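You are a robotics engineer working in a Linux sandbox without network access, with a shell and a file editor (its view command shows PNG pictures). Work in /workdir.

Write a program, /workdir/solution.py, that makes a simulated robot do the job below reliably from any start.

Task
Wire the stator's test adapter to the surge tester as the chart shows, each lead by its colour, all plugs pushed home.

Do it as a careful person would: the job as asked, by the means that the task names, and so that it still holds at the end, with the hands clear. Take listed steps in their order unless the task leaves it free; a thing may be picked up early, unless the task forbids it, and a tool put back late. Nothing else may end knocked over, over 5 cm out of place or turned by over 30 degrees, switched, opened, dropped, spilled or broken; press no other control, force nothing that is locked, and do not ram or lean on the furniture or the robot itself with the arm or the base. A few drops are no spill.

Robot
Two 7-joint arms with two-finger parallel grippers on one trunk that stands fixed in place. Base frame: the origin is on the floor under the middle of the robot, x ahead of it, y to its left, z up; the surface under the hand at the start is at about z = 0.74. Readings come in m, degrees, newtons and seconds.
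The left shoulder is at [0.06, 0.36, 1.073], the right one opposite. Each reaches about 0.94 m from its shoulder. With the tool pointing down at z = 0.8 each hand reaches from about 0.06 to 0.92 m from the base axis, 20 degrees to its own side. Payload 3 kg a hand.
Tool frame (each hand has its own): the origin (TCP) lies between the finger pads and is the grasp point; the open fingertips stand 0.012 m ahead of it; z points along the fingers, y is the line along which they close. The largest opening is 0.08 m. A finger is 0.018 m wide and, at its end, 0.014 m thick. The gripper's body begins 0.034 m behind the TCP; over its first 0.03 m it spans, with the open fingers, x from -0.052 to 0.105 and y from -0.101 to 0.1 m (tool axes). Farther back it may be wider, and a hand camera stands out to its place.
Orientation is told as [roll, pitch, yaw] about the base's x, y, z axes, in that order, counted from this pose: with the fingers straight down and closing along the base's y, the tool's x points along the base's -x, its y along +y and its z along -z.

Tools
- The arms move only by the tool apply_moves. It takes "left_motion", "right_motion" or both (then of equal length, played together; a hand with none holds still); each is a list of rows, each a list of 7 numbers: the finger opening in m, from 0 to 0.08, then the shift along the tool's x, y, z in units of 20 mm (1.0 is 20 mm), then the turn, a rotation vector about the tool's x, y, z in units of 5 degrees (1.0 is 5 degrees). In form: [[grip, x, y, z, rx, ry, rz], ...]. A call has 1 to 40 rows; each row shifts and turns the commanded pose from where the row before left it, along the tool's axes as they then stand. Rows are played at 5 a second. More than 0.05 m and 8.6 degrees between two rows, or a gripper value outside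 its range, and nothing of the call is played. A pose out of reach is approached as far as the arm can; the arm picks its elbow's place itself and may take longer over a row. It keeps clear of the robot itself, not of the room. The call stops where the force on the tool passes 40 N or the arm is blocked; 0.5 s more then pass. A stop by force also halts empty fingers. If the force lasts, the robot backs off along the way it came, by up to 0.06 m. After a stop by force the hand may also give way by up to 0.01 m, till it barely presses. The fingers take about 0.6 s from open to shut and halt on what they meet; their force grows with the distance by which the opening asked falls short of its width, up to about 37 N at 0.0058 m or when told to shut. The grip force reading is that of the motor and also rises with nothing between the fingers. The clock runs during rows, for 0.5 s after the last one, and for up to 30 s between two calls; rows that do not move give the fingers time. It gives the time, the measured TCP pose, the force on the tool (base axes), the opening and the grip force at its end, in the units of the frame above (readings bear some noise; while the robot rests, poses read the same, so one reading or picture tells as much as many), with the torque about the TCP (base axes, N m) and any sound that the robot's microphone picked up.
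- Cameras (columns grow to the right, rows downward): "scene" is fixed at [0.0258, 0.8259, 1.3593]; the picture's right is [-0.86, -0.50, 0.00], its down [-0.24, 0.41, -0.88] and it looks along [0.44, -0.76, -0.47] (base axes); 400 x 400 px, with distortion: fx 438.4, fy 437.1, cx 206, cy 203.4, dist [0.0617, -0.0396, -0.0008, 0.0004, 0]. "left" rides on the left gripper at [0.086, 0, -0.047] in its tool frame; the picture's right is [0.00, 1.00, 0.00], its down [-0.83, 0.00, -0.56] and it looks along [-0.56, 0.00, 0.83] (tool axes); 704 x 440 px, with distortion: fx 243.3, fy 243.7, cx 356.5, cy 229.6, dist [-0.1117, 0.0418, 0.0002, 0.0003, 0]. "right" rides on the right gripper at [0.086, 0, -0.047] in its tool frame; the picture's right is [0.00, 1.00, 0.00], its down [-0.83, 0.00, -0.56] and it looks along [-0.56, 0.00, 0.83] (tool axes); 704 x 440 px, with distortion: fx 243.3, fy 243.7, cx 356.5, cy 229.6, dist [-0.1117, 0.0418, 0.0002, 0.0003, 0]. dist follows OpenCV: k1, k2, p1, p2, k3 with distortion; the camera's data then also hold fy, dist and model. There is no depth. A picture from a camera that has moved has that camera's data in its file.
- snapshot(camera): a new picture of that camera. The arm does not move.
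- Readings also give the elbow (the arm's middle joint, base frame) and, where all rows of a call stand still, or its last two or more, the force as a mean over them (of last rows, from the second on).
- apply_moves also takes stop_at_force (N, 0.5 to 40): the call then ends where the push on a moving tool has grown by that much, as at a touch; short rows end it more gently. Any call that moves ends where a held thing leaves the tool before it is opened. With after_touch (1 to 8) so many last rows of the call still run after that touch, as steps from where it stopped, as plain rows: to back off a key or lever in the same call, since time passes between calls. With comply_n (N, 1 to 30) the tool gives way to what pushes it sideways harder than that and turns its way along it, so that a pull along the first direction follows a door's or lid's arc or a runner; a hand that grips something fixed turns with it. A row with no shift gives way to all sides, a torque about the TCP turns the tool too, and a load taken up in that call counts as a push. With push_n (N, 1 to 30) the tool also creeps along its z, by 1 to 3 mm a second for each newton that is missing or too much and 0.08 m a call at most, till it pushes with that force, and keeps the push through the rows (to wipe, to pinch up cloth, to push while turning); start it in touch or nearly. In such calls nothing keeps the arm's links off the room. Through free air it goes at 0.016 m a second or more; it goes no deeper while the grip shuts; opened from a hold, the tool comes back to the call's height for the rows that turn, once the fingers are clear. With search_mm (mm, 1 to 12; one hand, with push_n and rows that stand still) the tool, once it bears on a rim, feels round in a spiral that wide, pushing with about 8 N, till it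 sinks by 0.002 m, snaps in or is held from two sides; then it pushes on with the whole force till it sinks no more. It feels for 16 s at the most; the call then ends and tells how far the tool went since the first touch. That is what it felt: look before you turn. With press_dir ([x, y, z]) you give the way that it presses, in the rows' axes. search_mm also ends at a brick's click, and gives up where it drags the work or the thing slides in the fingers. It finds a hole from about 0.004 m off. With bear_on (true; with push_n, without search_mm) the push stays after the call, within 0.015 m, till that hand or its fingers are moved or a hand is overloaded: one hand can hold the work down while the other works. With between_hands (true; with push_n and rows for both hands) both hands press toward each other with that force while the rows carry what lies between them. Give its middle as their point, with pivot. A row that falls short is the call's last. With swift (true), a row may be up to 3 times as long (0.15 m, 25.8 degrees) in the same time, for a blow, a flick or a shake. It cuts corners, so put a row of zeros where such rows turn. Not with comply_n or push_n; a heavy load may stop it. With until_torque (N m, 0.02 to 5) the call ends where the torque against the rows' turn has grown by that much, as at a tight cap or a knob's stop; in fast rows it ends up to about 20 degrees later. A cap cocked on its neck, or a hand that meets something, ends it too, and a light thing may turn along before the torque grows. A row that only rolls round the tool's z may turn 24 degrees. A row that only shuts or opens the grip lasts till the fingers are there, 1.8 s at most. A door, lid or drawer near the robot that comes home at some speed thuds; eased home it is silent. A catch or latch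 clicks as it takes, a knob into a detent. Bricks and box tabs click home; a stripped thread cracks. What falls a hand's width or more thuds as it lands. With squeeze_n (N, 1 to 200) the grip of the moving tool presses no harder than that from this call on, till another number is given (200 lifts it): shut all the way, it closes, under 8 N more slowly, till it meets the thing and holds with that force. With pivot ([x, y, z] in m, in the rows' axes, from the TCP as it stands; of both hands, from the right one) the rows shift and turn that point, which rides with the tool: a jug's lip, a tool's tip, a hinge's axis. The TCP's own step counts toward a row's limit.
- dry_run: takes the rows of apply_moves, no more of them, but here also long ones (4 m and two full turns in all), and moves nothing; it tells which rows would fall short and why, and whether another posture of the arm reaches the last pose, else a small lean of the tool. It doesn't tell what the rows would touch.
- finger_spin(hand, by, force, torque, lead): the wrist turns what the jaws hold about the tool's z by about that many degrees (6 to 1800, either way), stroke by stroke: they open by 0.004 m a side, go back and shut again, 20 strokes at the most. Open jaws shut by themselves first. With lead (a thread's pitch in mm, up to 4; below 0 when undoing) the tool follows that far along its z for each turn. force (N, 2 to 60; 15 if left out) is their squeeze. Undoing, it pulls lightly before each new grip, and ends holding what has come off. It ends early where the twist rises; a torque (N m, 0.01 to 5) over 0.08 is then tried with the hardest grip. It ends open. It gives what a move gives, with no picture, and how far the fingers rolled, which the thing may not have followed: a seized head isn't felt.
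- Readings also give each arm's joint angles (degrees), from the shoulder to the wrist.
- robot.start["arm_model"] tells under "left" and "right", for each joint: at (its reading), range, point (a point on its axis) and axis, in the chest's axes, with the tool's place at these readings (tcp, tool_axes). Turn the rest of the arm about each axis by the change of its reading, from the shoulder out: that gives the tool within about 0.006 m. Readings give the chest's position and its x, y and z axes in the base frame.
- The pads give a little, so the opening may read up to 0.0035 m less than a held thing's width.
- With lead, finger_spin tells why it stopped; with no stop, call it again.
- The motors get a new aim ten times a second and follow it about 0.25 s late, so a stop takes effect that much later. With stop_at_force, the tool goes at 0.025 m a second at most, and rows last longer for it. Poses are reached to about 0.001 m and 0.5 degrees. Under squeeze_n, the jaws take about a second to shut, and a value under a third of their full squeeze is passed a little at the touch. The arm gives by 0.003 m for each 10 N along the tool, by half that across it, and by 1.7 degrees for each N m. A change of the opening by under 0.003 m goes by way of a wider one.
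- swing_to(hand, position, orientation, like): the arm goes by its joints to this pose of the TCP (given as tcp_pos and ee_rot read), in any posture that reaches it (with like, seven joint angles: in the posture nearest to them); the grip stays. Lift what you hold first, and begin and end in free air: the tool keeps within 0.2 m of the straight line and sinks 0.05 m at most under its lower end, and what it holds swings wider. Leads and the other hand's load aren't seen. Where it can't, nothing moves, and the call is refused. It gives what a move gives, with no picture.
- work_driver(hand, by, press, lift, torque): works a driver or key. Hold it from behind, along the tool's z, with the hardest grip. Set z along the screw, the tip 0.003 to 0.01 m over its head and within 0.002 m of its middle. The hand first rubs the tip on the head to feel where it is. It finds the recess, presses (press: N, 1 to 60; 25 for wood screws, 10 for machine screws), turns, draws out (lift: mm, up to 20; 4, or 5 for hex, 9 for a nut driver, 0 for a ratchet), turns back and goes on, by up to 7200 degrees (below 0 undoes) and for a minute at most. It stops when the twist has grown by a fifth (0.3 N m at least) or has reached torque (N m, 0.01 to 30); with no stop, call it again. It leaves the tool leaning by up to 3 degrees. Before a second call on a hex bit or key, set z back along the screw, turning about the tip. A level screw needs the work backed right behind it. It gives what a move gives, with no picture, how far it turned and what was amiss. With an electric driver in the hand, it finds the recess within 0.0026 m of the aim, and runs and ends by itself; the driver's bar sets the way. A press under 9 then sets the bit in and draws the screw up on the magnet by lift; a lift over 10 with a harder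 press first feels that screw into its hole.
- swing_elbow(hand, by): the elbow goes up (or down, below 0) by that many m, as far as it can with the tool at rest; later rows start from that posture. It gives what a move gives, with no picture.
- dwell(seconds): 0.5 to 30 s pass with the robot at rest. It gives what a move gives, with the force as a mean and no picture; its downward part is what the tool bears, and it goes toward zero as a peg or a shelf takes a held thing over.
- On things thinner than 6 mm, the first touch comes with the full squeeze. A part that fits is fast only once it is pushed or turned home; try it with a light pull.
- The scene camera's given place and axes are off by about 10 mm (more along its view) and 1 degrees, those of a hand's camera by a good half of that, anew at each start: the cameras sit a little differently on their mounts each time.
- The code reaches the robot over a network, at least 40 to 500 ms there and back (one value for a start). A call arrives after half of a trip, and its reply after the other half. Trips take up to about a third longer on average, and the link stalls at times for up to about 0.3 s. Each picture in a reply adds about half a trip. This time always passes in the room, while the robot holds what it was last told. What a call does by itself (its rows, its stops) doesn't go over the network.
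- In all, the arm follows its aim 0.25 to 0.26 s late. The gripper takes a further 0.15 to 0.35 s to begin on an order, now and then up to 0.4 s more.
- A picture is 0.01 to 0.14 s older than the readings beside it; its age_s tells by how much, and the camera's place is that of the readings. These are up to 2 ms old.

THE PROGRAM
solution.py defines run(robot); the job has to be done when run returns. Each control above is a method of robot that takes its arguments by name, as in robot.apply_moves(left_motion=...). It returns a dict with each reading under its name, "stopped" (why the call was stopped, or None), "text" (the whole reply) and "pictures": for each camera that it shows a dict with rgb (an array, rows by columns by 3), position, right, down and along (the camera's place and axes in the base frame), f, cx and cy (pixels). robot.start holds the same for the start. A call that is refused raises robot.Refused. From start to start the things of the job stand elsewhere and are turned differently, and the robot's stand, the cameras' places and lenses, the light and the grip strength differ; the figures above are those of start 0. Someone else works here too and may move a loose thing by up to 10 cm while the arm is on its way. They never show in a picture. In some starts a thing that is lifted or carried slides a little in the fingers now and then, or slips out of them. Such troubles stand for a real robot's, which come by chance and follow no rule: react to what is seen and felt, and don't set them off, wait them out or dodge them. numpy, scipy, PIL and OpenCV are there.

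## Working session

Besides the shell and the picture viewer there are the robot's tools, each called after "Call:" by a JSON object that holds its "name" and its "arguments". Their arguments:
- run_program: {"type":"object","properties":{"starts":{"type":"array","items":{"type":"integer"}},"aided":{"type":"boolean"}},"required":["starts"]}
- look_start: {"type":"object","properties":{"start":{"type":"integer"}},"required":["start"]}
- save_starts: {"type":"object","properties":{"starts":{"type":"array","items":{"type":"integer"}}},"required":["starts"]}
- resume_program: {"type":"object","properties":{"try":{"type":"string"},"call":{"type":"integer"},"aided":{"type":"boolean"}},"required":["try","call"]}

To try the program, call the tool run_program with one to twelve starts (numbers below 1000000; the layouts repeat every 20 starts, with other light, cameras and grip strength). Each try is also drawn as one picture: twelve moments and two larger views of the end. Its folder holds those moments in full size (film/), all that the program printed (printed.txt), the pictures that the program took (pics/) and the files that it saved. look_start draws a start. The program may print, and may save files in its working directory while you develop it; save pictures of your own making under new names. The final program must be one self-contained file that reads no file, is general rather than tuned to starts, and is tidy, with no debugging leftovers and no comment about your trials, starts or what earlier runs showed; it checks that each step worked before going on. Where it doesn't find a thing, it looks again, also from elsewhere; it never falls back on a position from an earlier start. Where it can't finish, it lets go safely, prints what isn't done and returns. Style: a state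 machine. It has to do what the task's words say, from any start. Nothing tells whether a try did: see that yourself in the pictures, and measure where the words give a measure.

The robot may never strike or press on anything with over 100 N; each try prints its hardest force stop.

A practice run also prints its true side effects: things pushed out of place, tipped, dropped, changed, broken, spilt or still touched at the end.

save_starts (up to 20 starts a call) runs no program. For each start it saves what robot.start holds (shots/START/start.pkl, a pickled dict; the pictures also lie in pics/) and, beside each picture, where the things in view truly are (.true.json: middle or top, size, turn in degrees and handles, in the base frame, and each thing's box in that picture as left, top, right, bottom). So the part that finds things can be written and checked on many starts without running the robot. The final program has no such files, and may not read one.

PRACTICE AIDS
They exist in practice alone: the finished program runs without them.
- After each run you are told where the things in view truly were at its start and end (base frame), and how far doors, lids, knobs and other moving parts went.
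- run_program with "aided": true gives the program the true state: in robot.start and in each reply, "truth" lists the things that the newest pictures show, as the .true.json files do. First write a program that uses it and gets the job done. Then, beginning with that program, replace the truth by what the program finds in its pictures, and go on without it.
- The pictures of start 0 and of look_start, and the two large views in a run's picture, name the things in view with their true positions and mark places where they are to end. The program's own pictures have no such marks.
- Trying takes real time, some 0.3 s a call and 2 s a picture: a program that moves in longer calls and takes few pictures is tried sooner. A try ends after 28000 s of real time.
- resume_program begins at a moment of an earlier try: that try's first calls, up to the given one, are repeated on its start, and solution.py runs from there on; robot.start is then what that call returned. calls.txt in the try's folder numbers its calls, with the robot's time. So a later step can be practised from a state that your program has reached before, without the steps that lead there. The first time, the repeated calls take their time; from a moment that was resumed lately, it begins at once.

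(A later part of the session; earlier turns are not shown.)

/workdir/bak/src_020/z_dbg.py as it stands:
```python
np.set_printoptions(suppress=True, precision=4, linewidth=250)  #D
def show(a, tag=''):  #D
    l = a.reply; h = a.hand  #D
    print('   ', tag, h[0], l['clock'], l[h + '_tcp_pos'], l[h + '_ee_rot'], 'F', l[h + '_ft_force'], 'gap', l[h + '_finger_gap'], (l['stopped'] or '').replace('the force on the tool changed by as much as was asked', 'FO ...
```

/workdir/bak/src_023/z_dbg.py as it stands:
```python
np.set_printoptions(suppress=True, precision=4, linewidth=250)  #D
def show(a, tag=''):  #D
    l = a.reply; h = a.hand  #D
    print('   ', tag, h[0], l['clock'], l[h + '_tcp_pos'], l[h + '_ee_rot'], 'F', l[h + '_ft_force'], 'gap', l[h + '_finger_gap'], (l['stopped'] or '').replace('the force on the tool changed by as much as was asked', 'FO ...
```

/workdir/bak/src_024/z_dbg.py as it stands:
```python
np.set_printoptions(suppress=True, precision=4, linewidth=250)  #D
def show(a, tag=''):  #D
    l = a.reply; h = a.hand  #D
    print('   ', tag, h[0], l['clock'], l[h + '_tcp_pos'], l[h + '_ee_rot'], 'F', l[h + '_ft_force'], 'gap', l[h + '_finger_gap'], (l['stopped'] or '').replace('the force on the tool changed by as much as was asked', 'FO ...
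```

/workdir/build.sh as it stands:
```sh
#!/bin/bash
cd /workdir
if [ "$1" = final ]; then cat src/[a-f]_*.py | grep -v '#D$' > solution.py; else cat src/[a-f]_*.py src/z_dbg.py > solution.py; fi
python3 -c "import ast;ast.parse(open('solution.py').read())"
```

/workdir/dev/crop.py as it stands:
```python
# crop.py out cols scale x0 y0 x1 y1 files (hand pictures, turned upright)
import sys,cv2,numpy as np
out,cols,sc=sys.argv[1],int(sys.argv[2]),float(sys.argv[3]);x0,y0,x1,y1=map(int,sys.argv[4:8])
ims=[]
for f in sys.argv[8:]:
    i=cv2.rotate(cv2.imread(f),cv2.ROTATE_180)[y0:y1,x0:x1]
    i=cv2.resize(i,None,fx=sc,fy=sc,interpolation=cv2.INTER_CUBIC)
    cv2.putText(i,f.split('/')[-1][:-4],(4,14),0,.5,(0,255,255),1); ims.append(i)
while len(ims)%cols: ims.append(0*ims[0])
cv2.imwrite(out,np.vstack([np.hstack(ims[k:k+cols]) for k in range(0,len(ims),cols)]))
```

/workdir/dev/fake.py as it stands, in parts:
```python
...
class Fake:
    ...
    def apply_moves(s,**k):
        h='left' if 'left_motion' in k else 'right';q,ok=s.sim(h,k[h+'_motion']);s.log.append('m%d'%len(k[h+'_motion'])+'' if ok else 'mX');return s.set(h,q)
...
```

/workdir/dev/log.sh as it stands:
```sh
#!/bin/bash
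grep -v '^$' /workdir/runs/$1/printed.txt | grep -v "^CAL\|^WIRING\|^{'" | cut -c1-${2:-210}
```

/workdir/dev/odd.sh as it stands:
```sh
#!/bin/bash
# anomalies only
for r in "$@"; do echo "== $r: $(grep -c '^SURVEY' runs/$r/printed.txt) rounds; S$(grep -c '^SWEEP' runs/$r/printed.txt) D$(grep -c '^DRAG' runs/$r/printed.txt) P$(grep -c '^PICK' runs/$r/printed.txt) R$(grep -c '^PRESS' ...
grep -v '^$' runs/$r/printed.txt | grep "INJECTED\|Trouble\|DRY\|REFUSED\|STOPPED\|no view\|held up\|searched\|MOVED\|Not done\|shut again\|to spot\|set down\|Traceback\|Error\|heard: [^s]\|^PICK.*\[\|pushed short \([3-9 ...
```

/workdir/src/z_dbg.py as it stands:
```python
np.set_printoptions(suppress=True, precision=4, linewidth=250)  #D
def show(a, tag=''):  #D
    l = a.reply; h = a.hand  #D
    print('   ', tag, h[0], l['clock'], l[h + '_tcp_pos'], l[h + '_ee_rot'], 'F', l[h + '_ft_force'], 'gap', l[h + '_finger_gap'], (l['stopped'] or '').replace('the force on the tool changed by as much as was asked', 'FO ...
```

```bash
cd /workdir && W=170 dev/odd.sh 025_start411 025_start2011 025_start2031; dev/log.sh 025_start411 150 | sed -n 50,110p
```

```text
== 025_start411: 12 rounds; S2 D2 P8 R0 via5
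== 025_start2011: 11 rounds; S2 D1 P8 R0 via3
    pushed short 12.1 r 176.6 [0.5444, 0.0671, 0.8006] [-0.2, -27.7, -0.6] F [-0.9, -1.2, -0.1] gap 0.0121 row 14: FORCE 
    searched short -1.5 r 182.1 [0.558, 0.0659, 0.8013] [-1.1, -27.1, -0.4] F [-0.3, -1.5, -0.5] gap 0.0121 row 5: it sank and bears again, or is held from two sides ['th
== 025_start2031: 11 rounds; S2 D1 P8 R0 via4
SURVEY 9 400.4 r(0.467 -0.423 -75 0.01) g(0.445 0.307 78 0.01) g(0.361 -0.428 -98 0.01) r(0.432 0.200 98 0.02)
    ra:0.83/0/3 rt:0.93/38/1 ga:1.31/0/3 gt:1.33/0/1
PICK right red adapter 20 
    close r(0.467 -0.423 -76 0.01)
    touched r 419.4 [0.4593, -0.3959, 0.7545] [0.1, -20.0, -75.7] F [-0.4, -0.3, -0.7] gap 0.023 stopped in row 13 (right hand): FORCE 
    shut r 421.9 [0.4592, -0.3959, 0.7557] [0.1, -20.0, -75.7] F [-0.4, -0.4, -0.4] gap 0.0121  
    carried r 431.6 [0.5335, -0.1753, 0.7988] [0.2, -19.9, -0.2] F [0.7, 0.6, -0.8] gap 0.0121  
    pushed short 1.6 r 437.8 [0.5559, -0.1748, 0.7991] [-0.1, -20.0, -0.1] F [-0.7, -0.4, -0.4] gap 0.0121 stopped in row 22 (right hand): FORCE ['hea
    OUT adapter r -0.0
SURVEY 10 451.8 g(0.445 0.306 78 0.01) g(0.361 -0.428 -96 0.02) r(0.432 0.201 99 0.02)
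    rt:0.80/40/1 ga:1.32/0/3 gt:1.35/0/1
PICK right red tester 28 
    close r(0.432 0.201 100 0.01)
    touched r 467.9 [0.4367, 0.1727, 0.7591] [-0.2, -27.8, 99.9] F [-0.1, 0.3, 0.3] gap 0.0226 stopped in row 12 (right hand): FORCE 
    shut r 470.6 [0.4367, 0.1727, 0.7597] [-0.2, -27.9, 99.9] F [1.1, -0.4, -0.8] gap 0.012  
    carried r 480.9 [0.5335, 0.1099, 0.8022] [-0.1, -28.1, 0.2] F [-0.7, 0.2, -1.1] gap 0.012  
    pushed short 1.1 r 487.3 [0.5559, 0.1103, 0.8031] [-0.5, -27.8, -0.1] F [-1.2, -0.7, -1.0] gap 0.012 stopped in row 23 (right hand): FORCE ['heard
    OUT tester r -0.1
SURVEY 11 503.7 g(0.361 -0.427 -95 0.01) g(0.445 0.306 77 0.01)
    ga:1.33/0/3 gt:1.35/0/1
PICK right green adapter 20 
    via right [ 57. -40. -52. 149. -29.  72.  28.] [ 48. -20. -34. 150.  77.  24.  -6.] [ 34.  19. -23. 141. 155. -29. -50.]
    close g(0.362 -0.427 -95 0.01)
    shut r 523.3 [0.3648, -0.3985, 0.7569] [0.2, -20.2, -95.0] F [0.9, 0.1, 0.5] gap 0.0122  
    carried r 533.6 [0.5328, -0.3558, 0.8005] [0.1, -20.2, -0.4] F [-0.7, 0.1, -0.9] gap 0.0122  
    pushed short 1.1 r 540.1 [0.5559, -0.3549, 0.8003] [0.0, -19.7, 0.0] F [0.3, -0.3, -0.3] gap 0.0122 stopped in row 23 (right hand): FORCE ['heard:
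    OUT adapter g -0.3
SURVEY 12 554.6 g(0.438 0.265 77 0.01)
    gt:1.13/0/1
PICK right green tester 28 
    close g(0.437 0.265 77 0.01)
    shut r 574.8 [0.4312, 0.2379, 0.7555] [-0.1, -27.9, 77.1] F [-0.5, -0.5, 0.6] gap 0.0122  
    carried r 584.5 [0.5324, 0.154, 0.7985] [0.2, -28.1, -0.3] F [-0.3, 0.0, 0.8] gap 0.0122  
    pushed short -0.2 r 592.3 [0.5572, 0.1551, 0.7987] [0.0, -27.8, -0.1] F [-3.3, -1.0, -1.5] gap 0.0122 stopped in row 19 (right hand): FORCE ['hear
    OUT tester g -0.5
    via right [ 73.  54. -45.  64.  40.  82.  31.] [ 40.  13. -37.  96.  -1.  75.   6.] [  4. -37. -36. 135. -21.  78.  -6.]
    OUT tester r -0.2 y 0.1 g -0.2 b -0.5
    OUT adapter r 0.3 y 0.4 g -0.1 b -0.3
All four leads are wired as the chart shows, with all eight plugs home.
```

```bash
cd /workdir && ./build.sh final && wc -l solution.py && awk 'length>120' solution.py | wc -l; grep -n 'print(\|open(\|#D\|show(\|truth\|pickle\|import ' solution.py; python3 -m pyflakes solution.py 2>&1 | head; tail -22 solution.py; cp solution.py bak/final_026.py
```

```text
1495 solution.py
0
14:import itertools
15:from collections import Counter, namedtuple
16:from functools import cached_property
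18:import cv2
19:import numpy as np
20:from scipy.optimize import least_squares
21:from scipy.spatial.transform import Rotation
586:def footprint(plug):
878:            if other is not plug and count_within(footprint(other), plug.p, plug.yaw, *FINGER_ZONE)]
928:        barred = any(count_within(footprint(other), middle, yaw, -DRAG - 0.004, 0, 0.026)
1204:            footprint(plug) for plug in self.plugs if np.linalg.norm(plug.p - origin) > 0.03)])
1490:            print(f"Trouble in {state.__name__}: {trouble}")
1493:        print(f"Not done: the {end.colour} lead is not plugged home at the {end.kind}.")
1495:        print("All four leads are wired as the chart shows, with all eight plugs home.")
python3.13: No module named pyflakes

    def finish(self):
        """Takes both empty hands clear of the bench."""
        for arm in sorted(self.arms, key=lambda arm: arm.pose().p[2]):
            if not self.park(arm):
                arm.straighten(0.35)
        return None


def run(robot):
    job = Wiring(robot)
    state = job.find_instruments
    while state:
        try:
            state = state()
        except (Trouble, robot.Refused, ValueError, cv2.error) as trouble:
            print(f"Trouble in {state.__name__}: {trouble}")
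            state = job.after_trouble(state)
    for end in job.undone():
        print(f"Not done: the {end.colour} lead is not plugged home at the {end.kind}.")
    if not job.undone():
        print("All four leads are wired as the chart shows, with all eight plugs home.")
```

Call:
{"name": "run_program", "arguments": {"starts": [3000,3101,3202,3303,3404,3505,3606,3707,3808,3909]}}

```text
start 3000: the program ran to its end; ended at 586 s after 312 calls; force stops 0; side effects: none; picture: runs/026_start3000/film.png
truly, at the start (base frame, m): red test lead middle [0.443, -0.015, 0.742]; red plug middle [0.412, 0.285, 0.746], turned 58.0 degrees; red plug middle [0.496, -0.313, 0.746], turned 99.0 degrees; yellow test lead middle [0.488, -0.087, 0.743]; yellow plug middle [0.423, 0.208, 0.746], turned 157.0 degrees; yellow plug middle [0.547, -0.383, 0.746], turned -103.0 degrees; blue test lead middle [0.347, -0.075, 0.743]; blue plug middle [0.326, 0.227, 0.746], turned -36.0 degrees; blue plug middle [0.362, -0.376, 0.746], turned -139.0 degrees; green test lead middle [0.433, -0.217, 0.742]; green plug middle [0.375, 0.135, 0.746], turned -116.0 degrees; green plug middle [0.486, -0.57, 0.746], turned -146.0 degrees; wiring chart middle [0.616, 0.378, 0.873], turned -86.0 degrees
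truly, at the end (base frame, m): red test lead middle [0.431, -0.039, 0.761]; red plug middle [0.572, 0.11, 0.79], turned 59.0 degrees; red plug middle [0.572, -0.175, 0.79], turned -148.0 degrees; yellow test lead middle [0.427, -0.067, 0.758]; yellow plug middle [0.572, 0.065, 0.79], turned 72.0 degrees; yellow plug middle [0.572, -0.22, 0.79], turned -100.0 degrees; blue test lead middle [0.425, -0.122, 0.761]; blue plug middle [0.572, 0.02, 0.79], turned 19.0 degrees; blue plug middle [0.572, -0.265, 0.79], turned 134.0 degrees; green test lead middle [0.436, -0.096, 0.76]; green plug middle [0.572, 0.155, 0.79], turned -79.0 degrees; green plug middle [0.572, -0.355, 0.79], turned -87.0 degrees
All four leads are wired as the chart shows, with all eight plugs home.

start 3101: the program ran to its end; ended at 872 s after 434 calls; force stops 2, the hardest at 40 N; side effects: none; picture: runs/026_start3101/film.png
truly, at the start (base frame, m): red test lead middle [0.62, -0.122, 0.743]; red plug middle [0.623, 0.183, 0.746], turned 101.0 degrees; red plug middle [0.661, -0.42, 0.746], turned 151.0 degrees; yellow test lead middle [0.537, 0.011, 0.743]; yellow plug middle [0.531, 0.314, 0.746], turned 119.0 degrees; yellow plug middle [0.575, -0.289, 0.746], turned 88.0 degrees; blue test lead middle [0.547, -0.098, 0.743]; blue plug middle [0.544, 0.204, 0.746], turned -43.0 degrees; blue plug middle [0.545, -0.4, 0.746], turned -143.0 degrees; green test lead middle [0.473, -0.01, 0.742]; green plug middle [0.498, 0.347, 0.746], turned -133.0 degrees; green plug middle [0.442, -0.365, 0.746], turned -160.0 degrees; wiring chart middle [0.787, 0.416, 0.873], turned -93.0 degrees
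truly, at the end (base frame, m): red test lead middle [0.48, 0.004, 0.76]; red plug middle [0.622, 0.16, 0.79], turned -57.0 degrees; red plug middle [0.622, -0.125, 0.79], turned -142.0 degrees; yellow test lead middle [0.477, -0.006, 0.759]; yellow plug middle [0.622, 0.115, 0.79], turned -17.0 degrees; yellow plug middle [0.622, -0.17, 0.79], turned -134.0 degrees; blue test lead middle [0.476, -0.072, 0.758]; blue plug middle [0.622, 0.07, 0.79], turned -90.0 degrees; blue plug middle [0.622, -0.215, 0.79], turned 162.0 degrees; green test lead middle [0.486, -0.05, 0.764]; green plug middle [0.622, 0.205, 0.79], turned 96.0 degrees; green plug middle [0.622, -0.305, 0.79], turned 100.0 degrees
Trouble in carry: the plug slipped out of the fingers
Trouble in carry: the plug slipped out of the fingers
All four leads are wired as the chart shows, with all eight plugs home.

start 3202: the program ran to its end; ended at 634 s after 277 calls; force stops 0; side effects: none; picture: runs/026_start3202/film.png
truly, at the start (base frame, m): red test lead middle [0.561, -0.131, 0.743]; red plug middle [0.557, 0.171, 0.746], turned 3.0 degrees; red plug middle [0.559, -0.433, 0.746], turned 0.0 degrees; yellow test lead middle [0.608, -0.306, 0.743]; yellow plug middle [0.544, -0.011, 0.747], turned -77.0 degrees; yellow plug middle [0.666, -0.603, 0.746], turned 172.0 degrees; blue test lead middle [0.507, -0.264, 0.743]; blue plug middle [0.467, 0.035, 0.746], turned -32.0 degrees; blue plug middle [0.543, -0.564, 0.746], turned -136.0 degrees; green test lead middle [0.423, -0.3, 0.742]; green plug middle [0.376, 0.054, 0.746], turned -122.0 degrees; green plug middle [0.464, -0.655, 0.746], turned -149.0 degrees; wiring chart middle [0.707, 0.303, 0.873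], turned -85.0 degrees
truly, at the end (base frame, m): red test lead middle [0.529, -0.121, 0.758]; red plug middle [0.672, 0.01, 0.79], turned 28.0 degrees; red plug middle [0.672, -0.275, 0.79], turned -117.0 degrees; yellow test lead middle [0.614, -0.152, 0.765]; yellow plug middle [0.672, -0.035, 0.79], turned -95.0 degrees; yellow plug middle [0.672, -0.32, 0.79], turned -140.0 degrees; blue test lead middle [0.526, -0.227, 0.759]; blue plug middle [0.672, -0.08, 0.79], turned -43.0 degrees; blue plug middle [0.672, -0.365, 0.79], turned -95.0 degrees; green test lead middle [0.537, -0.202, 0.762]; green plug middle [0.672, 0.055, 0.79], turned 87.0 degrees; green plug middle [0.672, -0.455, 0.79], turned 77.0 degrees
All four leads are wired as the chart shows, with all eight plugs home.

start 3303: the program ran to its end; ended at 620 s after 315 calls; force stops 0; side effects: none; picture: runs/026_start3303/film.png
truly, at the start (base frame, m): red test lead middle [0.58, -0.095, 0.743]; red plug middle [0.542, 0.205, 0.746], turned -160.0 degrees; red plug middle [0.613, -0.395, 0.746], turned -116.0 degrees; yellow test lead middle [0.512, -0.086, 0.743]; yellow plug middle [0.423, 0.189, 0.746], turned -124.0 degrees; yellow plug middle [0.562, -0.38, 0.746], turned -105.0 degrees; blue test lead middle [0.397, -0.043, 0.743]; blue plug middle [0.398, 0.259, 0.746], turned -17.0 degrees; blue plug middle [0.391, -0.345, 0.746], turned -166.0 degrees; green test lead middle [0.481, -0.045, 0.743]; green plug middle [0.437, 0.309, 0.746], turned 34.0 degrees; green plug middle [0.508, -0.401, 0.746], turned 146.0 degrees; wiring chart middle [0.694, 0.42, 0.873], turned -73.0 degrees
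truly, at the end (base frame, m): red test lead middle [0.491, -0.021, 0.759]; red plug middle [0.622, 0.16, 0.79], turned 13.0 degrees; red plug middle [0.622, -0.125, 0.79], turned 149.0 degrees; yellow test lead middle [0.478, -0.045, 0.76]; yellow plug middle [0.622, 0.115, 0.79], turned -63.0 degrees; yellow plug middle [0.622, -0.17, 0.79], turned 103.0 degrees; blue test lead middle [0.476, -0.062, 0.761]; blue plug middle [0.622, 0.07, 0.79], turned 27.0 degrees; blue plug middle [0.622, -0.215, 0.79], turned 129.0 degrees; green test lead middle [0.488, -0.044, 0.759]; green plug middle [0.622, 0.205, 0.79], turned -74.0 degrees; green plug middle [0.622, -0.305, 0.79], turned -96.0 degrees
All four leads are wired as the chart shows, with all eight plugs home.

start 3404: the program ran to its end; ended at 572 s after 299 calls; force stops 0; side effects: none; picture: runs/026_start3404/film.png
truly, at the start (base frame, m): red test lead middle [0.501, -0.252, 0.743]; red plug middle [0.471, 0.047, 0.746], turned -32.0 degrees; red plug middle [0.524, -0.551, 0.746], turned -13.0 degrees; yellow test lead middle [0.509, -0.304, 0.743]; yellow plug middle [0.526, -0.003, 0.746], turned 135.0 degrees; yellow plug middle [0.487, -0.605, 0.746], turned -147.0 degrees; blue test lead middle [0.425, -0.228, 0.743]; blue plug middle [0.371, 0.071, 0.746], turned 171.0 degrees; blue plug middle [0.479, -0.525, 0.746], turned 171.0 degrees; green test lead middle [0.412, -0.229, 0.742]; green plug middle [0.439, 0.124, 0.746], turned -79.0 degrees; green plug middle [0.375, -0.583, 0.746], turned -139.0 degrees; wiring chart middle [0.642, 0.296, 0.873], turned -69.0 degrees
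truly, at the end (base frame, m): red test lead middle [0.443, -0.172, 0.758]; red plug middle [0.572, 0.01, 0.79], turned 41.0 degrees; red plug middle [0.572, -0.275, 0.79], turned 98.0 degrees; yellow test lead middle [0.429, -0.19, 0.759]; yellow plug middle [0.572, -0.035, 0.79], turned 40.0 degrees; yellow plug middle [0.572, -0.32, 0.79], turned 110.0 degrees; blue test lead middle [0.425, -0.22, 0.761]; blue plug middle [0.572, -0.08, 0.79], turned 63.0 degrees; blue plug middle [0.572, -0.365, 0.79], turned -116.0 degrees; green test lead middle [0.437, -0.202, 0.757]; green plug middle [0.572, 0.055, 0.79], turned 71.0 degrees; green plug middle [0.572, -0.455, 0.789], turned 155.0 degrees
All four leads are wired as the chart shows, with all eight plugs home.

start 3505: the program ran to its end; ended at 718 s after 341 calls; force stops 0; side effects: none; picture: runs/026_start3505/film.png
truly, at the start (base frame, m): red test lead middle [0.539, -0.135, 0.743]; red plug middle [0.551, 0.165, 0.746], turned 116.0 degrees; red plug middle [0.515, -0.438, 0.746], turned 59.0 degrees; yellow test lead middle [0.511, 0.028, 0.743]; yellow plug middle [0.471, 0.327, 0.746], turned -154.0 degrees; yellow plug middle [0.545, -0.272, 0.746], turned -109.0 degrees; blue test lead middle [0.404, 0.026, 0.743]; blue plug middle [0.403, 0.328, 0.746], turned -40.0 degrees; blue plug middle [0.4, -0.276, 0.746], turned -143.0 degrees; green test lead middle [0.318, -0.075, 0.742]; green plug middle [0.365, 0.279, 0.746], turned -137.0 degrees; green plug middle [0.267, -0.428, 0.746], turned -163.0 degrees
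truly, at the end (base frame, m): red test lead middle [0.426, -0.051, 0.761]; red plug middle [0.572, 0.11, 0.79], turned -70.0 degrees; red plug middle [0.572, -0.175, 0.79], turned -115.0 degrees; yellow test lead middle [0.427, -0.067, 0.758]; yellow plug middle [0.572, 0.065, 0.79], turned -31.0 degrees; yellow plug middle [0.572, -0.22, 0.79], turned 175.0 degrees; blue test lead middle [0.431, -0.103, 0.76]; blue plug middle [0.572, 0.02, 0.79], turned 17.0 degrees; blue plug middle [0.572, -0.265, 0.79], turned -153.0 degrees; green test lead middle [0.436, -0.099, 0.763]; green plug middle [0.571, 0.155, 0.79], turned -57.0 degrees; green plug middle [0.572, -0.355, 0.79], turned -89.0 degrees
All four leads are wired as the chart shows, with all eight plugs home.

start 3606: the program ran to its end; ended at 553 s after 297 calls; force stops 0; side effects: none; picture: runs/026_start3606/film.png
truly, at the start (base frame, m): red test lead middle [0.477, 0.0, 0.743]; red plug middle [0.469, 0.302, 0.746], turned -165.0 degrees; red plug middle [0.479, -0.302, 0.746], turned -122.0 degrees; yellow test lead middle [0.337, 0.034, 0.743]; yellow plug middle [0.38, 0.324, 0.746], turned -169.0 degrees; yellow plug middle [0.279, -0.245, 0.746], turned -103.0 degrees; blue test lead middle [0.439, -0.095, 0.743]; blue plug middle [0.431, 0.207, 0.746], turned -38.0 degrees; blue plug middle [0.443, -0.397, 0.746], turned -142.0 degrees; green test lead middle [0.309, -0.149, 0.743]; green plug middle [0.3, 0.203, 0.746], turned -113.0 degrees; green plug middle [0.324, -0.501, 0.746], turned -142.0 degrees; wiring chart middle [0.627, 0.387, 0.873], turned -78.0 degrees
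truly, at the end (base frame, m): red test lead middle [0.426, -0.038, 0.758]; red plug middle [0.572, 0.11, 0.79], turned 14.0 degrees; red plug middle [0.572, -0.175, 0.79], turned 120.0 degrees; yellow test lead middle [0.425, -0.068, 0.763]; yellow plug middle [0.572, 0.065, 0.79], turned -69.0 degrees; yellow plug middle [0.572, -0.22, 0.79], turned -99.0 degrees; blue test lead middle [0.435, -0.097, 0.761]; blue plug middle [0.572, 0.02, 0.79], turned 66.0 degrees; blue plug middle [0.572, -0.265, 0.79], turned -152.0 degrees; green test lead middle [0.437, -0.1, 0.763]; green plug middle [0.572, 0.155, 0.79], turned 70.0 degrees; green plug middle [0.572, -0.355, 0.79], turned 83.0 degrees
All four leads are wired as the chart shows, with all eight plugs home.

start 3707: the program ran to its end; ended at 552 s after 303 calls; force stops 0; side effects: none; picture: runs/026_start3707/film.png
truly, at the start (base frame, m): red test lead middle [0.499, -0.063, 0.743]; red plug middle [0.467, 0.237, 0.746], turned -147.0 degrees; red plug middle [0.527, -0.364, 0.746], turned -108.0 degrees; yellow test lead middle [0.444, -0.155, 0.744]; yellow plug middle [0.441, 0.146, 0.746], turned -1.0 degrees; yellow plug middle [0.462, -0.455, 0.746], turned -157.0 degrees; blue test lead middle [0.471, -0.219, 0.743]; blue plug middle [0.405, 0.072, 0.746], turned -41.0 degrees; blue plug middle [0.538, -0.511, 0.746], turned 16.0 degrees; green test lead middle [0.363, -0.186, 0.742]; green plug middle [0.373, 0.171, 0.746], turned -131.0 degrees; green plug middle [0.348, -0.543, 0.746], turned -158.0 degrees; wiring chart middle [0.732, 0.339, 0.873], turned -83.0 degrees
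truly, at the end (base frame, m): red test lead middle [0.477, -0.093, 0.758]; red plug middle [0.622, 0.06, 0.79], turned 47.0 degrees; red plug middle [0.622, -0.225, 0.79], turned -109.0 degrees; yellow test lead middle [0.476, -0.122, 0.76]; yellow plug middle [0.622, 0.015, 0.79], turned -81.0 degrees; yellow plug middle [0.622, -0.27, 0.79], turned 113.0 degrees; blue test lead middle [0.482, -0.152, 0.761]; blue plug middle [0.622, -0.03, 0.79], turned 86.0 degrees; blue plug middle [0.622, -0.315, 0.79], turned -114.0 degrees; green test lead middle [0.486, -0.15, 0.764]; green plug middle [0.622, 0.105, 0.79], turned 66.0 degrees; green plug middle [0.622, -0.405, 0.79], turned 167.0 degrees
All four leads are wired as the chart shows, with all eight plugs home.

start 3808: the program ran to its end; ended at 557 s after 291 calls; force stops 0; side effects: none; picture: runs/026_start3808/film.png
truly, at the start (base frame, m): red test lead middle [0.576, -0.063, 0.743]; red plug middle [0.581, 0.239, 0.746], turned -168.0 degrees; red plug middle [0.566, -0.365, 0.746], turned -125.0 degrees; yellow test lead middle [0.447, -0.04, 0.743]; yellow plug middle [0.449, 0.263, 0.746], turned -162.0 degrees; yellow plug middle [0.439, -0.341, 0.746], turned -116.0 degrees; blue test lead middle [0.491, -0.213, 0.743]; blue plug middle [0.494, 0.089, 0.746], turned -40.0 degrees; blue plug middle [0.483, -0.515, 0.746], turned -144.0 degrees; green test lead middle [0.354, -0.166, 0.742]; green plug middle [0.352, 0.191, 0.746], turned -129.0 degrees; green plug middle [0.351, -0.523, 0.746], turned -156.0 degrees
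truly, at the end (base frame, m): red test lead middle [0.486, -0.112, 0.761]; red plug middle [0.622, 0.06, 0.79], turned 3.0 degrees; red plug middle [0.622, -0.225, 0.79], turned 153.0 degrees; yellow test lead middle [0.48, -0.136, 0.761]; yellow plug middle [0.622, 0.015, 0.79], turned -29.0 degrees; yellow plug middle [0.622, -0.27, 0.79], turned -131.0 degrees; blue test lead middle [0.478, -0.174, 0.758]; blue plug middle [0.622, -0.03, 0.79], turned -66.0 degrees; blue plug middle [0.622, -0.315, 0.79], turned -99.0 degrees; green test lead middle [0.485, -0.149, 0.763]; green plug middle [0.622, 0.105, 0.79], turned 14.0 degrees; green plug middle [0.622, -0.405, 0.79], turned -84.0 degrees
All four leads are wired as the chart shows, with all eight plugs home.

start 3909: the program ran to its end; ended at 553 s after 290 calls; force stops 0; side effects: none; picture: runs/026_start3909/film.png
truly, at the start (base frame, m): red test lead middle [0.491, -0.12, 0.743]; red plug middle [0.495, 0.182, 0.746], turned -168.0 degrees; red plug middle [0.482, -0.422, 0.746], turned -124.0 degrees; yellow test lead middle [0.43, -0.045, 0.743]; yellow plug middle [0.42, 0.256, 0.746], turned -160.0 degrees; yellow plug middle [0.434, -0.347, 0.746], turned -114.0 degrees; blue test lead middle [0.35, -0.06, 0.743]; blue plug middle [0.348, 0.242, 0.746], turned -47.0 degrees; blue plug middle [0.337, -0.361, 0.746], turned -115.0 degrees; green test lead middle [0.341, -0.158, 0.742]; green plug middle [0.283, 0.192, 0.746], turned -52.0 degrees; green plug middle [0.388, -0.506, 0.746], turned -104.0 degrees; wiring chart middle [0.638, 0.415, 0.873], turned -76.0 degrees
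truly, at the end (base frame, m): red test lead middle [0.427, -0.047, 0.76]; red plug middle [0.572, 0.11, 0.79], turned -85.0 degrees; red plug middle [0.572, -0.175, 0.79], turned 110.0 degrees; yellow test lead middle [0.425, -0.071, 0.759]; yellow plug middle [0.572, 0.065, 0.79], turned -22.0 degrees; yellow plug middle [0.572, -0.22, 0.79], turned -104.0 degrees; blue test lead middle [0.43, -0.099, 0.763]; blue plug middle [0.572, 0.02, 0.79], turned 126.0 degrees; blue plug middle [0.572, -0.265, 0.79], turned -108.0 degrees; green test lead middle [0.436, -0.101, 0.763]; green plug middle [0.572, 0.155, 0.79], turned -62.0 degrees; green plug middle [0.572, -0.355, 0.79], turned 146.0 degrees
All four leads are wired as the chart shows, with all eight plugs home.
```

```bash
cd /workdir && cmp solution.py bak/final_026.py && cat runs/026_start3101/printed.txt | head -20; grep -n -i -v 'apply_moves$\|dry_run$\|snapshot$\|swing_to$' runs/026_start3101/calls.txt | cut -c1-220 | head -80; ls runs/026_start3101/pics/*.png | xargs -n1 basename | tr '\n' ' '
```

```text
Trouble in carry: the plug slipped out of the fingers
Trouble in carry: the plug slipped out of the fingers
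All four leads are wired as the chart shows, with all eight plugs home.
000_left.png 000_right.png 000_scene.png 008_left.png 013_left.png 017_left.png 020_left.png 025_left.png 028_left.png 032_left.png 038_right.png 043_right.png 047_right.png 050_right.png 054_right.png 058_right.png 061_left.png 076_left.png 080_right.png 094_right.png 097_left.png 111_right.png 115_left.png 129_right.png 132_left.png 146_right.png 149_left.png 165_right.png 168_left.png 174_left.png 187_left.png 191_left.png 194_right.png 207_right.png 211_left.png 216_right.png 229_right.png 232_right.png 236_left.png 241_right.png 254_right.png 257_right.png 261_left.png 273_right.png 276_left.png 281_right.png 294_right.png 297_right.png 300_left.png 314_left.png 317_right.png 330_right.png 334_left.png 340_right.png 355_right.png 358_right.png 361_left.png 367_right.png 376_right.png 379_left.png 385_right.png 394_right.png 397_left.png 404_right.png 418_right.png 421_right.png 424_left.png 429_right.png 441_right.png 444_right.png 447_left.png 454_right.png 467_right.png 476_left.png 481_right.png 
```

View /workdir/runs/026_start3101/film.png

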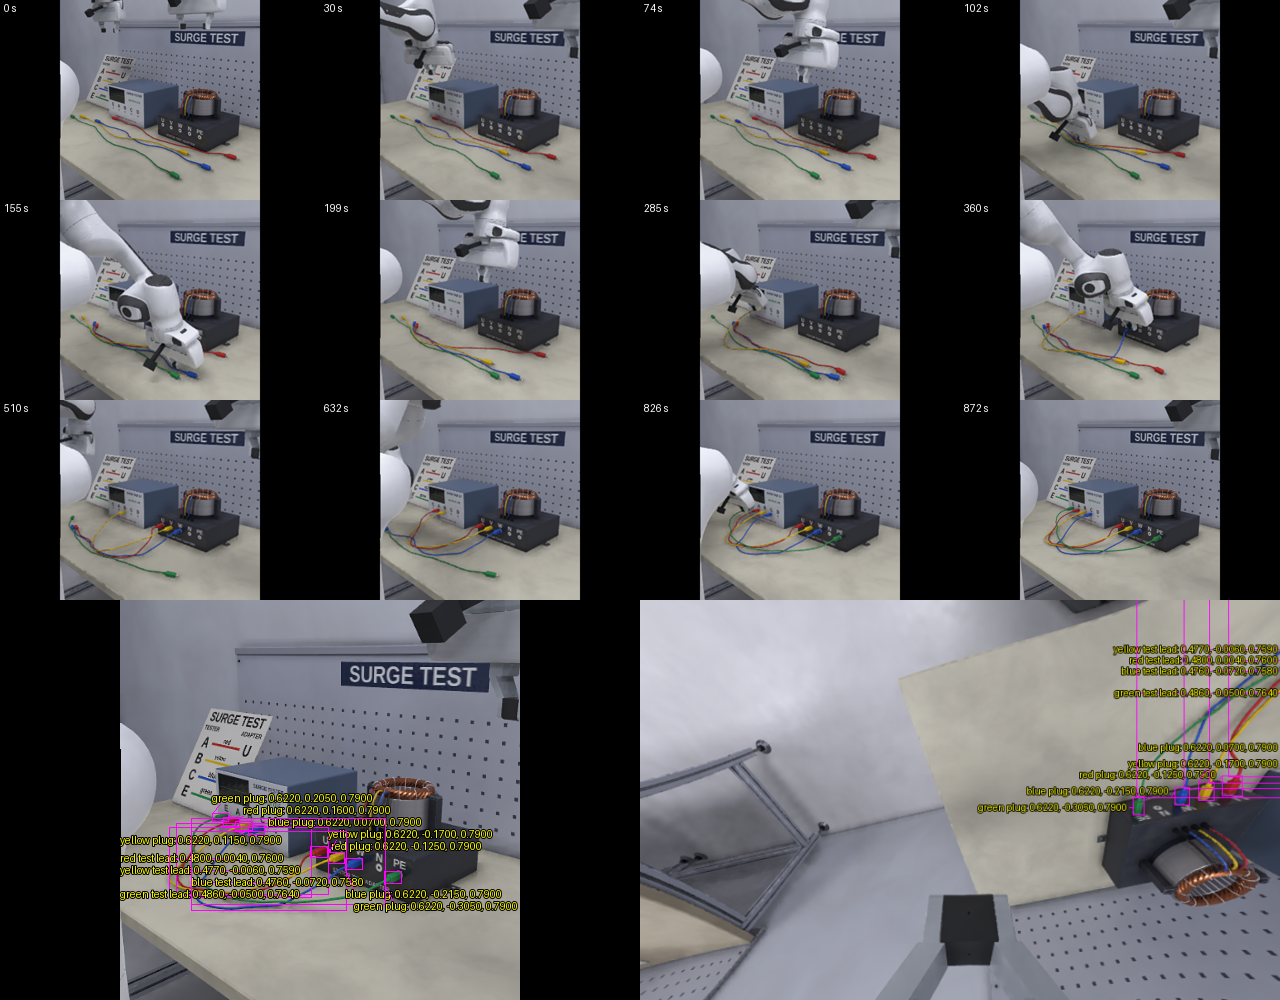

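```bash
cd /workdir && awk '$2>575 && $2<700' runs/026_start3101/calls.txt | tr '\n' ';'; echo; cat runs/026_start3101/pics/367_right.json | head -40; ls runs/026_start3101/film; python3 dev/crop.py v.png 3 1.0 140 60 580 400 runs/026_start3101/pics/{361_left,367_right,379_left,385_right,397_left,404_right}.png
```

```text
295 575.6 s swing_to;296 575.8 s dry_run;297 577.7 s apply_moves;298 577.9 s snapshot;299 579.8 s apply_moves;300 583.3 s apply_moves;301 585.0 s apply_moves;302 593.7 s apply_moves;303 594.8 s apply_moves;304 595.9 s apply_moves;305 597.0 s apply_moves;306 602.0 s apply_moves;307 603.4 s apply_moves;308 606.1 s apply_moves;309 609.3 s swing_to;310 609.5 s dry_run;311 610.8 s apply_moves;312 611.0 s snapshot;313 615.0 s swing_to;314 615.2 s dry_run;315 615.4 s snapshot;316 615.9 s dry_run;317 620.0 s apply_moves;318 620.2 s snapshot;319 622.3 s dry_run;320 626.4 s apply_moves;321 626.9 s dry_run;322 631.5 s apply_moves;323 631.7 s snapshot;324 633.6 s apply_moves;325 636.9 s apply_moves;326 638.0 s apply_moves;327 646.7 s apply_moves;328 648.2 s apply_moves;329 649.9 s apply_moves;330 650.2 s dry_run;331 654.1 s apply_moves;332 654.3 s snapshot;333 654.7 s dry_run;334 658.6 s apply_moves;335 658.8 s snapshot;336 661.0 s dry_run;337 665.0 s apply_moves;338 665.5 s dry_run;339 670.1 s apply_moves;340 670.2 s snapshot;341 672.2 s apply_moves;342 675.7 s apply_moves;343 676.8 s apply_moves;344 685.5 s apply_moves;345 686.8 s apply_moves;346 688.5 s apply_moves;347 688.8 s dry_run;348 692.7 s apply_moves;349 692.9 s snapshot;350 693.4 s dry_run;351 697.3 s apply_moves;352 697.5 s snapshot;353 699.9 s dry_run;
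{"position": [0.3819, 0.1104, 0.8473], "right": [-0.9768, 0.2145, 0.0027], "down": [0.1035, 0.4605, 0.8815], "along": [0.1878, 0.8613, -0.472], "f": 243.3, "cx": 356.5, "cy": 229.6, "fy": 243.7, "dist": [-0.1117, 0.0418, 0.0002, 0.0003, 0], "model": "radial", "age_s": 0.028}00_0s.png
01_30s.png
02_74s.png
03_102s.png
04_155s.png
05_199s.png
06_285s.png
07_360s.png
08_510s.png
09_632s.png
10_826s.png
11_872s.png
```

View /workdir/v.png

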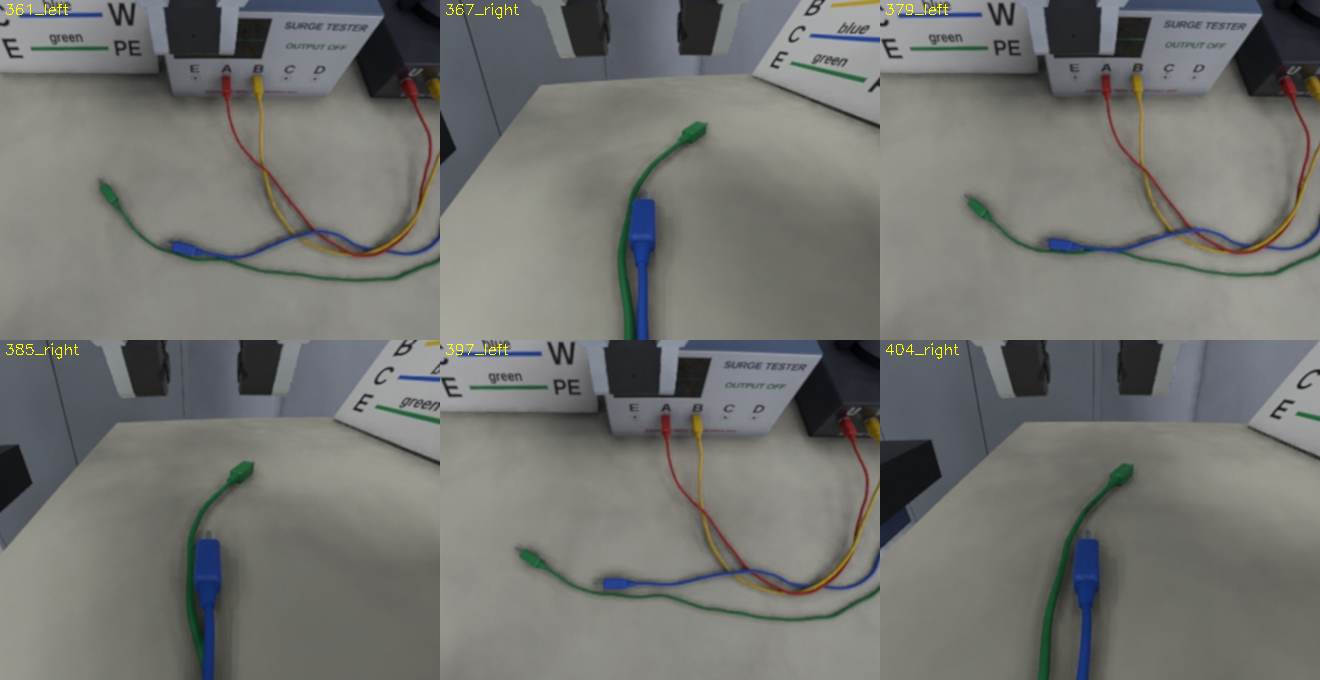

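```bash
cd /workdir && cat > solution.py <<'EOF'
def run(robot):
    print(robot.start["text"])
    robot.snapshot(camera="right")
    robot.snapshot(camera="scene")
EOF
```

```text
(no output)
```

Call:
{"name": "resume_program", "arguments": {"try": "026_start3101", "call": 327}}

```text
start 3101: the program ran to its end; ended at 647 s after 2 calls; force stops 1, the hardest at 40 N; side effects: none; picture: runs/027_start3101/film.png
truly, at the start (base frame, m): red test lead middle [0.62, -0.122, 0.743]; red plug middle [0.623, 0.183, 0.746], turned 101.0 degrees; red plug middle [0.661, -0.42, 0.746], turned 151.0 degrees; yellow test lead middle [0.537, 0.011, 0.743]; yellow plug middle [0.531, 0.314, 0.746], turned 119.0 degrees; yellow plug middle [0.575, -0.289, 0.746], turned 88.0 degrees; blue test lead middle [0.547, -0.098, 0.743]; blue plug middle [0.544, 0.204, 0.746], turned -43.0 degrees; blue plug middle [0.545, -0.4, 0.746], turned -143.0 degrees; green test lead middle [0.473, -0.01, 0.742]; green plug middle [0.498, 0.347, 0.746], turned -133.0 degrees; green plug middle [0.442, -0.365, 0.746], turned -160.0 degrees; wiring chart middle [0.787, 0.416, 0.873], turned -93.0 degrees
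truly, at the end (base frame, m): red test lead middle [0.477, -0.001, 0.762]; red plug middle [0.622, 0.16, 0.79], turned -57.0 degrees; red plug middle [0.622, -0.125, 0.79], turned -143.0 degrees; yellow test lead middle [0.475, -0.012, 0.761]; yellow plug middle [0.622, 0.115, 0.79], turned -19.0 degrees; yellow plug middle [0.622, -0.17, 0.79], turned -105.0 degrees; blue test lead middle [0.441, -0.054, 0.752]; blue plug middle [0.407, 0.227, 0.747], turned -97.0 degrees; blue plug middle [0.622, -0.215, 0.79], turned 163.0 degrees; green test lead middle [0.392, -0.002, 0.742]; green plug middle [0.455, 0.339, 0.746], turned -51.0 degrees; green plug middle [0.439, -0.353, 0.746], turned 152.0 degrees; wiring chart middle [0.787, 0.416, 0.873], turned -93.0 degrees
clock: 646.7
left_tcp_pos: [0.3599, 0.6214, 1.1173]
left_ee_rot: [0.0, 0.0, 14.5]
left_ft_force: [-0.2, -0.1, -0.5]
left_wrist_torque: [0.02, -0.02, -0.02]
left_finger_gap: 0.0
left_grip_force: 24.4
left_joint angles: [85.8, 41.2, -136.1, 138.6, 28.1, 75.5, -51.4]
left_elbow: [0.129, 0.2016, 1.3495]
right_tcp_pos: [0.5831, 0.0692, 0.8218]
right_ee_rot: [0.2, -28.2, -0.3]
right_ft_force: [0.2, 0.0, -0.5]
right_wrist_torque: [0.03, -0.04, 0.02]
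right_finger_gap: 0.0001
right_grip_force: 24.4
right_joint angles: [61.9, 40.1, -23.5, 111.2, -24.7, 12.1, 69.7]
right_elbow: [0.2102, -0.1434, 1.2674]
right joints allow a turn about the tool's z of: [110.0, -300.0]
chest position: [0.0001, -0.0001, 1.0729]
chest axes: [[1.0, 0.0, 0.0], [0.0, 1.0, 0.0], [0.0, 0.0, 1.0]]
stops so far: 1, the hardest at 40 N
```

Call:
{"name": "resume_program", "arguments": {"try": "026_start3101", "call": 326}}

```text
start 3101: the program ran to its end; ended at 639 s after 2 calls; force stops 1, the hardest at 40 N; side effects: sw blue lead a is still touched; sw green lead is still touched; picture: runs/028_start3101/film.png
truly, at the start (base frame, m): red test lead middle [0.62, -0.122, 0.743]; red plug middle [0.623, 0.183, 0.746], turned 101.0 degrees; red plug middle [0.661, -0.42, 0.746], turned 151.0 degrees; yellow test lead middle [0.537, 0.011, 0.743]; yellow plug middle [0.531, 0.314, 0.746], turned 119.0 degrees; yellow plug middle [0.575, -0.289, 0.746], turned 88.0 degrees; blue test lead middle [0.547, -0.098, 0.743]; blue plug middle [0.544, 0.204, 0.746], turned -43.0 degrees; blue plug middle [0.545, -0.4, 0.746], turned -143.0 degrees; green test lead middle [0.473, -0.01, 0.742]; green plug middle [0.498, 0.347, 0.746], turned -133.0 degrees; green plug middle [0.442, -0.365, 0.746], turned -160.0 degrees; wiring chart middle [0.787, 0.416, 0.873], turned -93.0 degrees
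truly, at the end (base frame, m): red test lead middle [0.477, -0.001, 0.762]; red plug middle [0.622, 0.16, 0.79], turned -57.0 degrees; red plug middle [0.622, -0.125, 0.79], turned -143.0 degrees; yellow test lead middle [0.475, -0.012, 0.761]; yellow plug middle [0.622, 0.115, 0.79], turned -19.0 degrees; yellow plug middle [0.622, -0.17, 0.79], turned -105.0 degrees; blue test lead middle [0.44, -0.053, 0.752]; blue plug middle [0.404, 0.227, 0.747], turned -88.0 degrees; blue plug middle [0.622, -0.215, 0.79], turned 163.0 degrees; green test lead middle [0.391, -0.002, 0.742]; green plug middle [0.455, 0.339, 0.746], turned 111.0 degrees; green plug middle [0.439, -0.353, 0.746], turned 144.0 degrees; wiring chart middle [0.787, 0.416, 0.873], turned -93.0 degrees
clock: 638.0
left_tcp_pos: [0.3601, 0.6216, 1.1172]
left_ee_rot: [0.0, 0.0, 14.5]
left_ft_force: [0.2, 0.0, -0.7]
left_mean force: [0.31, -0.11, -0.25]
left_wrist_torque: [-0.02, 0.02, 0.0]
left_finger_gap: 0.0001
left_grip_force: 24.3
left_joint angles: [85.9, 41.1, -136.1, 138.6, 28.1, 75.5, -51.4]
left_elbow: [0.1278, 0.1979, 1.3511]
right_tcp_pos: [0.3993, 0.2072, 0.7574]
right_ee_rot: [-0.2, -28.0, 77.8]
right_ft_force: [0.4, -1.4, 2.8]
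right_mean force: [-1.41, -4.35, 5.55]
right_wrist_torque: [0.01, 0.04, 0.0]
right_finger_gap: 0.0122
right_grip_force: 32.0
right_joint angles: [35.9, 49.0, 16.4, 111.1, -43.3, -3.9, 10.3]
right_elbow: [0.2815, -0.1709, 1.2188]
right joints allow a turn about the tool's z of: [210.0, -240.0]
chest position: [0.0003, 0.0, 1.0729]
chest axes: [[1.0, 0.0, -0.0002], [0.0, 1.0, -0.0001], [0.0002, 0.0001, 1.0]]
stops so far: 1, the hardest at 40 N
stopped in row 1 (right hand): the force on the tool passed its limit at 40 N (the readings are from after the stop); the commanded pose is now the measured one
```

Call:
{"name": "resume_program", "arguments": {"try": "026_start3101", "call": 325}}

```text
start 3101: the program ran to its end; ended at 638 s after 2 calls; force stops 0; side effects: none; picture: runs/029_start3101/film.png
truly, at the start (base frame, m): red test lead middle [0.62, -0.122, 0.743]; red plug middle [0.623, 0.183, 0.746], turned 101.0 degrees; red plug middle [0.661, -0.42, 0.746], turned 151.0 degrees; yellow test lead middle [0.537, 0.011, 0.743]; yellow plug middle [0.531, 0.314, 0.746], turned 119.0 degrees; yellow plug middle [0.575, -0.289, 0.746], turned 88.0 degrees; blue test lead middle [0.547, -0.098, 0.743]; blue plug middle [0.544, 0.204, 0.746], turned -43.0 degrees; blue plug middle [0.545, -0.4, 0.746], turned -143.0 degrees; green test lead middle [0.473, -0.01, 0.742]; green plug middle [0.498, 0.347, 0.746], turned -133.0 degrees; green plug middle [0.442, -0.365, 0.746], turned -160.0 degrees; wiring chart middle [0.787, 0.416, 0.873], turned -93.0 degrees
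truly, at the end (base frame, m): red test lead middle [0.478, -0.003, 0.762]; red plug middle [0.622, 0.16, 0.79], turned -58.0 degrees; red plug middle [0.622, -0.125, 0.79], turned -143.0 degrees; yellow test lead middle [0.474, -0.014, 0.761]; yellow plug middle [0.622, 0.115, 0.79], turned -19.0 degrees; yellow plug middle [0.622, -0.17, 0.79], turned -103.0 degrees; blue test lead middle [0.439, -0.056, 0.751]; blue plug middle [0.404, 0.221, 0.746], turned -10.0 degrees; blue plug middle [0.622, -0.215, 0.79], turned 163.0 degrees; green test lead middle [0.389, -0.003, 0.742]; green plug middle [0.475, 0.326, 0.746], turned 17.0 degrees; green plug middle [0.439, -0.353, 0.746], turned 119.0 degrees; wiring chart middle [0.787, 0.416, 0.873], turned -93.0 degrees
clock: 636.9
left_tcp_pos: [0.3599, 0.6214, 1.1173]
left_ee_rot: [0.0, 0.0, 14.5]
left_ft_force: [-0.1, -0.1, -0.5]
left_wrist_torque: [0.02, -0.01, -0.02]
left_finger_gap: 0.0
left_grip_force: 24.4
left_joint angles: [85.9, 41.1, -136.1, 138.6, 28.1, 75.5, -51.4]
left_elbow: [0.129, 0.2016, 1.3495]
right_tcp_pos: [0.3995, 0.2065, 0.7565]
right_ee_rot: [-0.2, -28.0, 77.8]
right_ft_force: [0.2, 0.0, -0.6]
right_wrist_torque: [0.03, -0.04, 0.02]
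right_finger_gap: 0.0231
right_grip_force: 0.1
right_joint angles: [36.1, 49.1, 16.2, 111.1, -43.3, -4.0, 10.4]
right_elbow: [0.2792, -0.1684, 1.2214]
right joints allow a turn about the tool's z of: [200.0, -240.0]
chest position: [0.0001, -0.0001, 1.0729]
chest axes: [[1.0, 0.0, 0.0], [0.0, 1.0, 0.0], [0.0, 0.0, 1.0]]
```

```bash
cd /workdir && cat > solution.py <<'EOF'
import numpy as np
def run(robot):
    def play(rows, tag, **o):
        r = robot.apply_moves(right_motion=rows, **o)
        print(tag, r['clock'], r['right_tcp_pos'], r['right_ft_force'], 'gap', r['right_finger_gap'], r['right_grip_force'], r['stopped'])
        return r
    z = [0.0] * 6
    up = lambda g, d: [[g, *(np.array([np.sin(np.radians(28)), 0, -np.cos(np.radians(28))]) * [-1, 1, 1] * d / 0.02), 0, 0, 0]]
    r = play([[0.0] + z] * 3, 'soft', squeeze_n=5)
    robot.snapshot(camera="right")
    if r['right_finger_gap'] > 0.0145:
        play([[0.023] + z] * 3, 'open')
        play(up(0.023, 0.0035) + [[0.023] + z], 'up')
        r = play([[0.0] + z] * 3, 'soft2', squeeze_n=5)
    play([[0.0] + z] * 3, 'hard', squeeze_n=200)
    play(up(0.0, 0.01) * 5, 'lift')
    robot.snapshot(camera="right")
EOF
```

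```text
(no output)
```

Call:
{"name": "resume_program", "arguments": {"try": "026_start3101", "call": 325}}

```text
start 3101: the program ran to its end; ended at 643 s after 5 calls; force stops 0; side effects: sw blue lead a is still touched; picture: runs/030_start3101/film.png
truly, at the start (base frame, m): red test lead middle [0.62, -0.122, 0.743]; red plug middle [0.623, 0.183, 0.746], turned 101.0 degrees; red plug middle [0.661, -0.42, 0.746], turned 151.0 degrees; yellow test lead middle [0.537, 0.011, 0.743]; yellow plug middle [0.531, 0.314, 0.746], turned 119.0 degrees; yellow plug middle [0.575, -0.289, 0.746], turned 88.0 degrees; blue test lead middle [0.547, -0.098, 0.743]; blue plug middle [0.544, 0.204, 0.746], turned -43.0 degrees; blue plug middle [0.545, -0.4, 0.746], turned -143.0 degrees; green test lead middle [0.473, -0.01, 0.742]; green plug middle [0.498, 0.347, 0.746], turned -133.0 degrees; green plug middle [0.442, -0.365, 0.746], turned -160.0 degrees; wiring chart middle [0.787, 0.416, 0.873], turned -93.0 degrees
truly, at the end (base frame, m): red test lead middle [0.477, 0.002, 0.763]; red plug middle [0.622, 0.16, 0.79], turned -57.0 degrees; red plug middle [0.622, -0.125, 0.79], turned -143.0 degrees; yellow test lead middle [0.475, -0.009, 0.762]; yellow plug middle [0.622, 0.115, 0.79], turned -18.0 degrees; yellow plug middle [0.622, -0.17, 0.79], turned -108.0 degrees; blue test lead middle [0.438, -0.051, 0.761]; blue plug middle [0.403, 0.226, 0.797], turned -52.0 degrees; blue plug middle [0.622, -0.215, 0.79], turned 163.0 degrees; green test lead middle [0.392, -0.002, 0.742]; green plug middle [0.464, 0.337, 0.746], turned -57.0 degrees; green plug middle [0.438, -0.352, 0.746], turned -162.0 degrees; wiring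 chart middle [0.787, 0.416, 0.873], turned -93.0 degrees
soft 639.4 [0.3995, 0.2065, 0.7565] [0.2, 0.4, 0.0] gap 0.0127 6.3 None
hard 641.0 [0.3995, 0.2065, 0.7566] [-0.5, -0.4, 0.4] gap 0.0125 27.4 None
lift 642.7 [0.399, 0.2065, 0.8059] [0.0, -1.1, 0.3] gap 0.0121 27.5 None
```

```bash
cd /workdir && sed -i "s/^    r = play(\[\[0.0\] + z\] \* 3, 'soft', squeeze_n=5)/    play(up(0.023, 0.0035) + [[0.023] + z], 'up')\n&/" solution.py && cat solution.py | sed -n 8,12p
```

```text
    up = lambda g, d: [[g, *(np.array([np.sin(np.radians(28)), 0, -np.cos(np.radians(28))]) * [-1, 1, 1] * d / 0.02), 0, 0, 0]]
    play(up(0.023, 0.0035) + [[0.023] + z], 'up')
    r = play([[0.0] + z] * 3, 'soft', squeeze_n=5)
    robot.snapshot(camera="right")
    if r['right_finger_gap'] > 0.0145:
```

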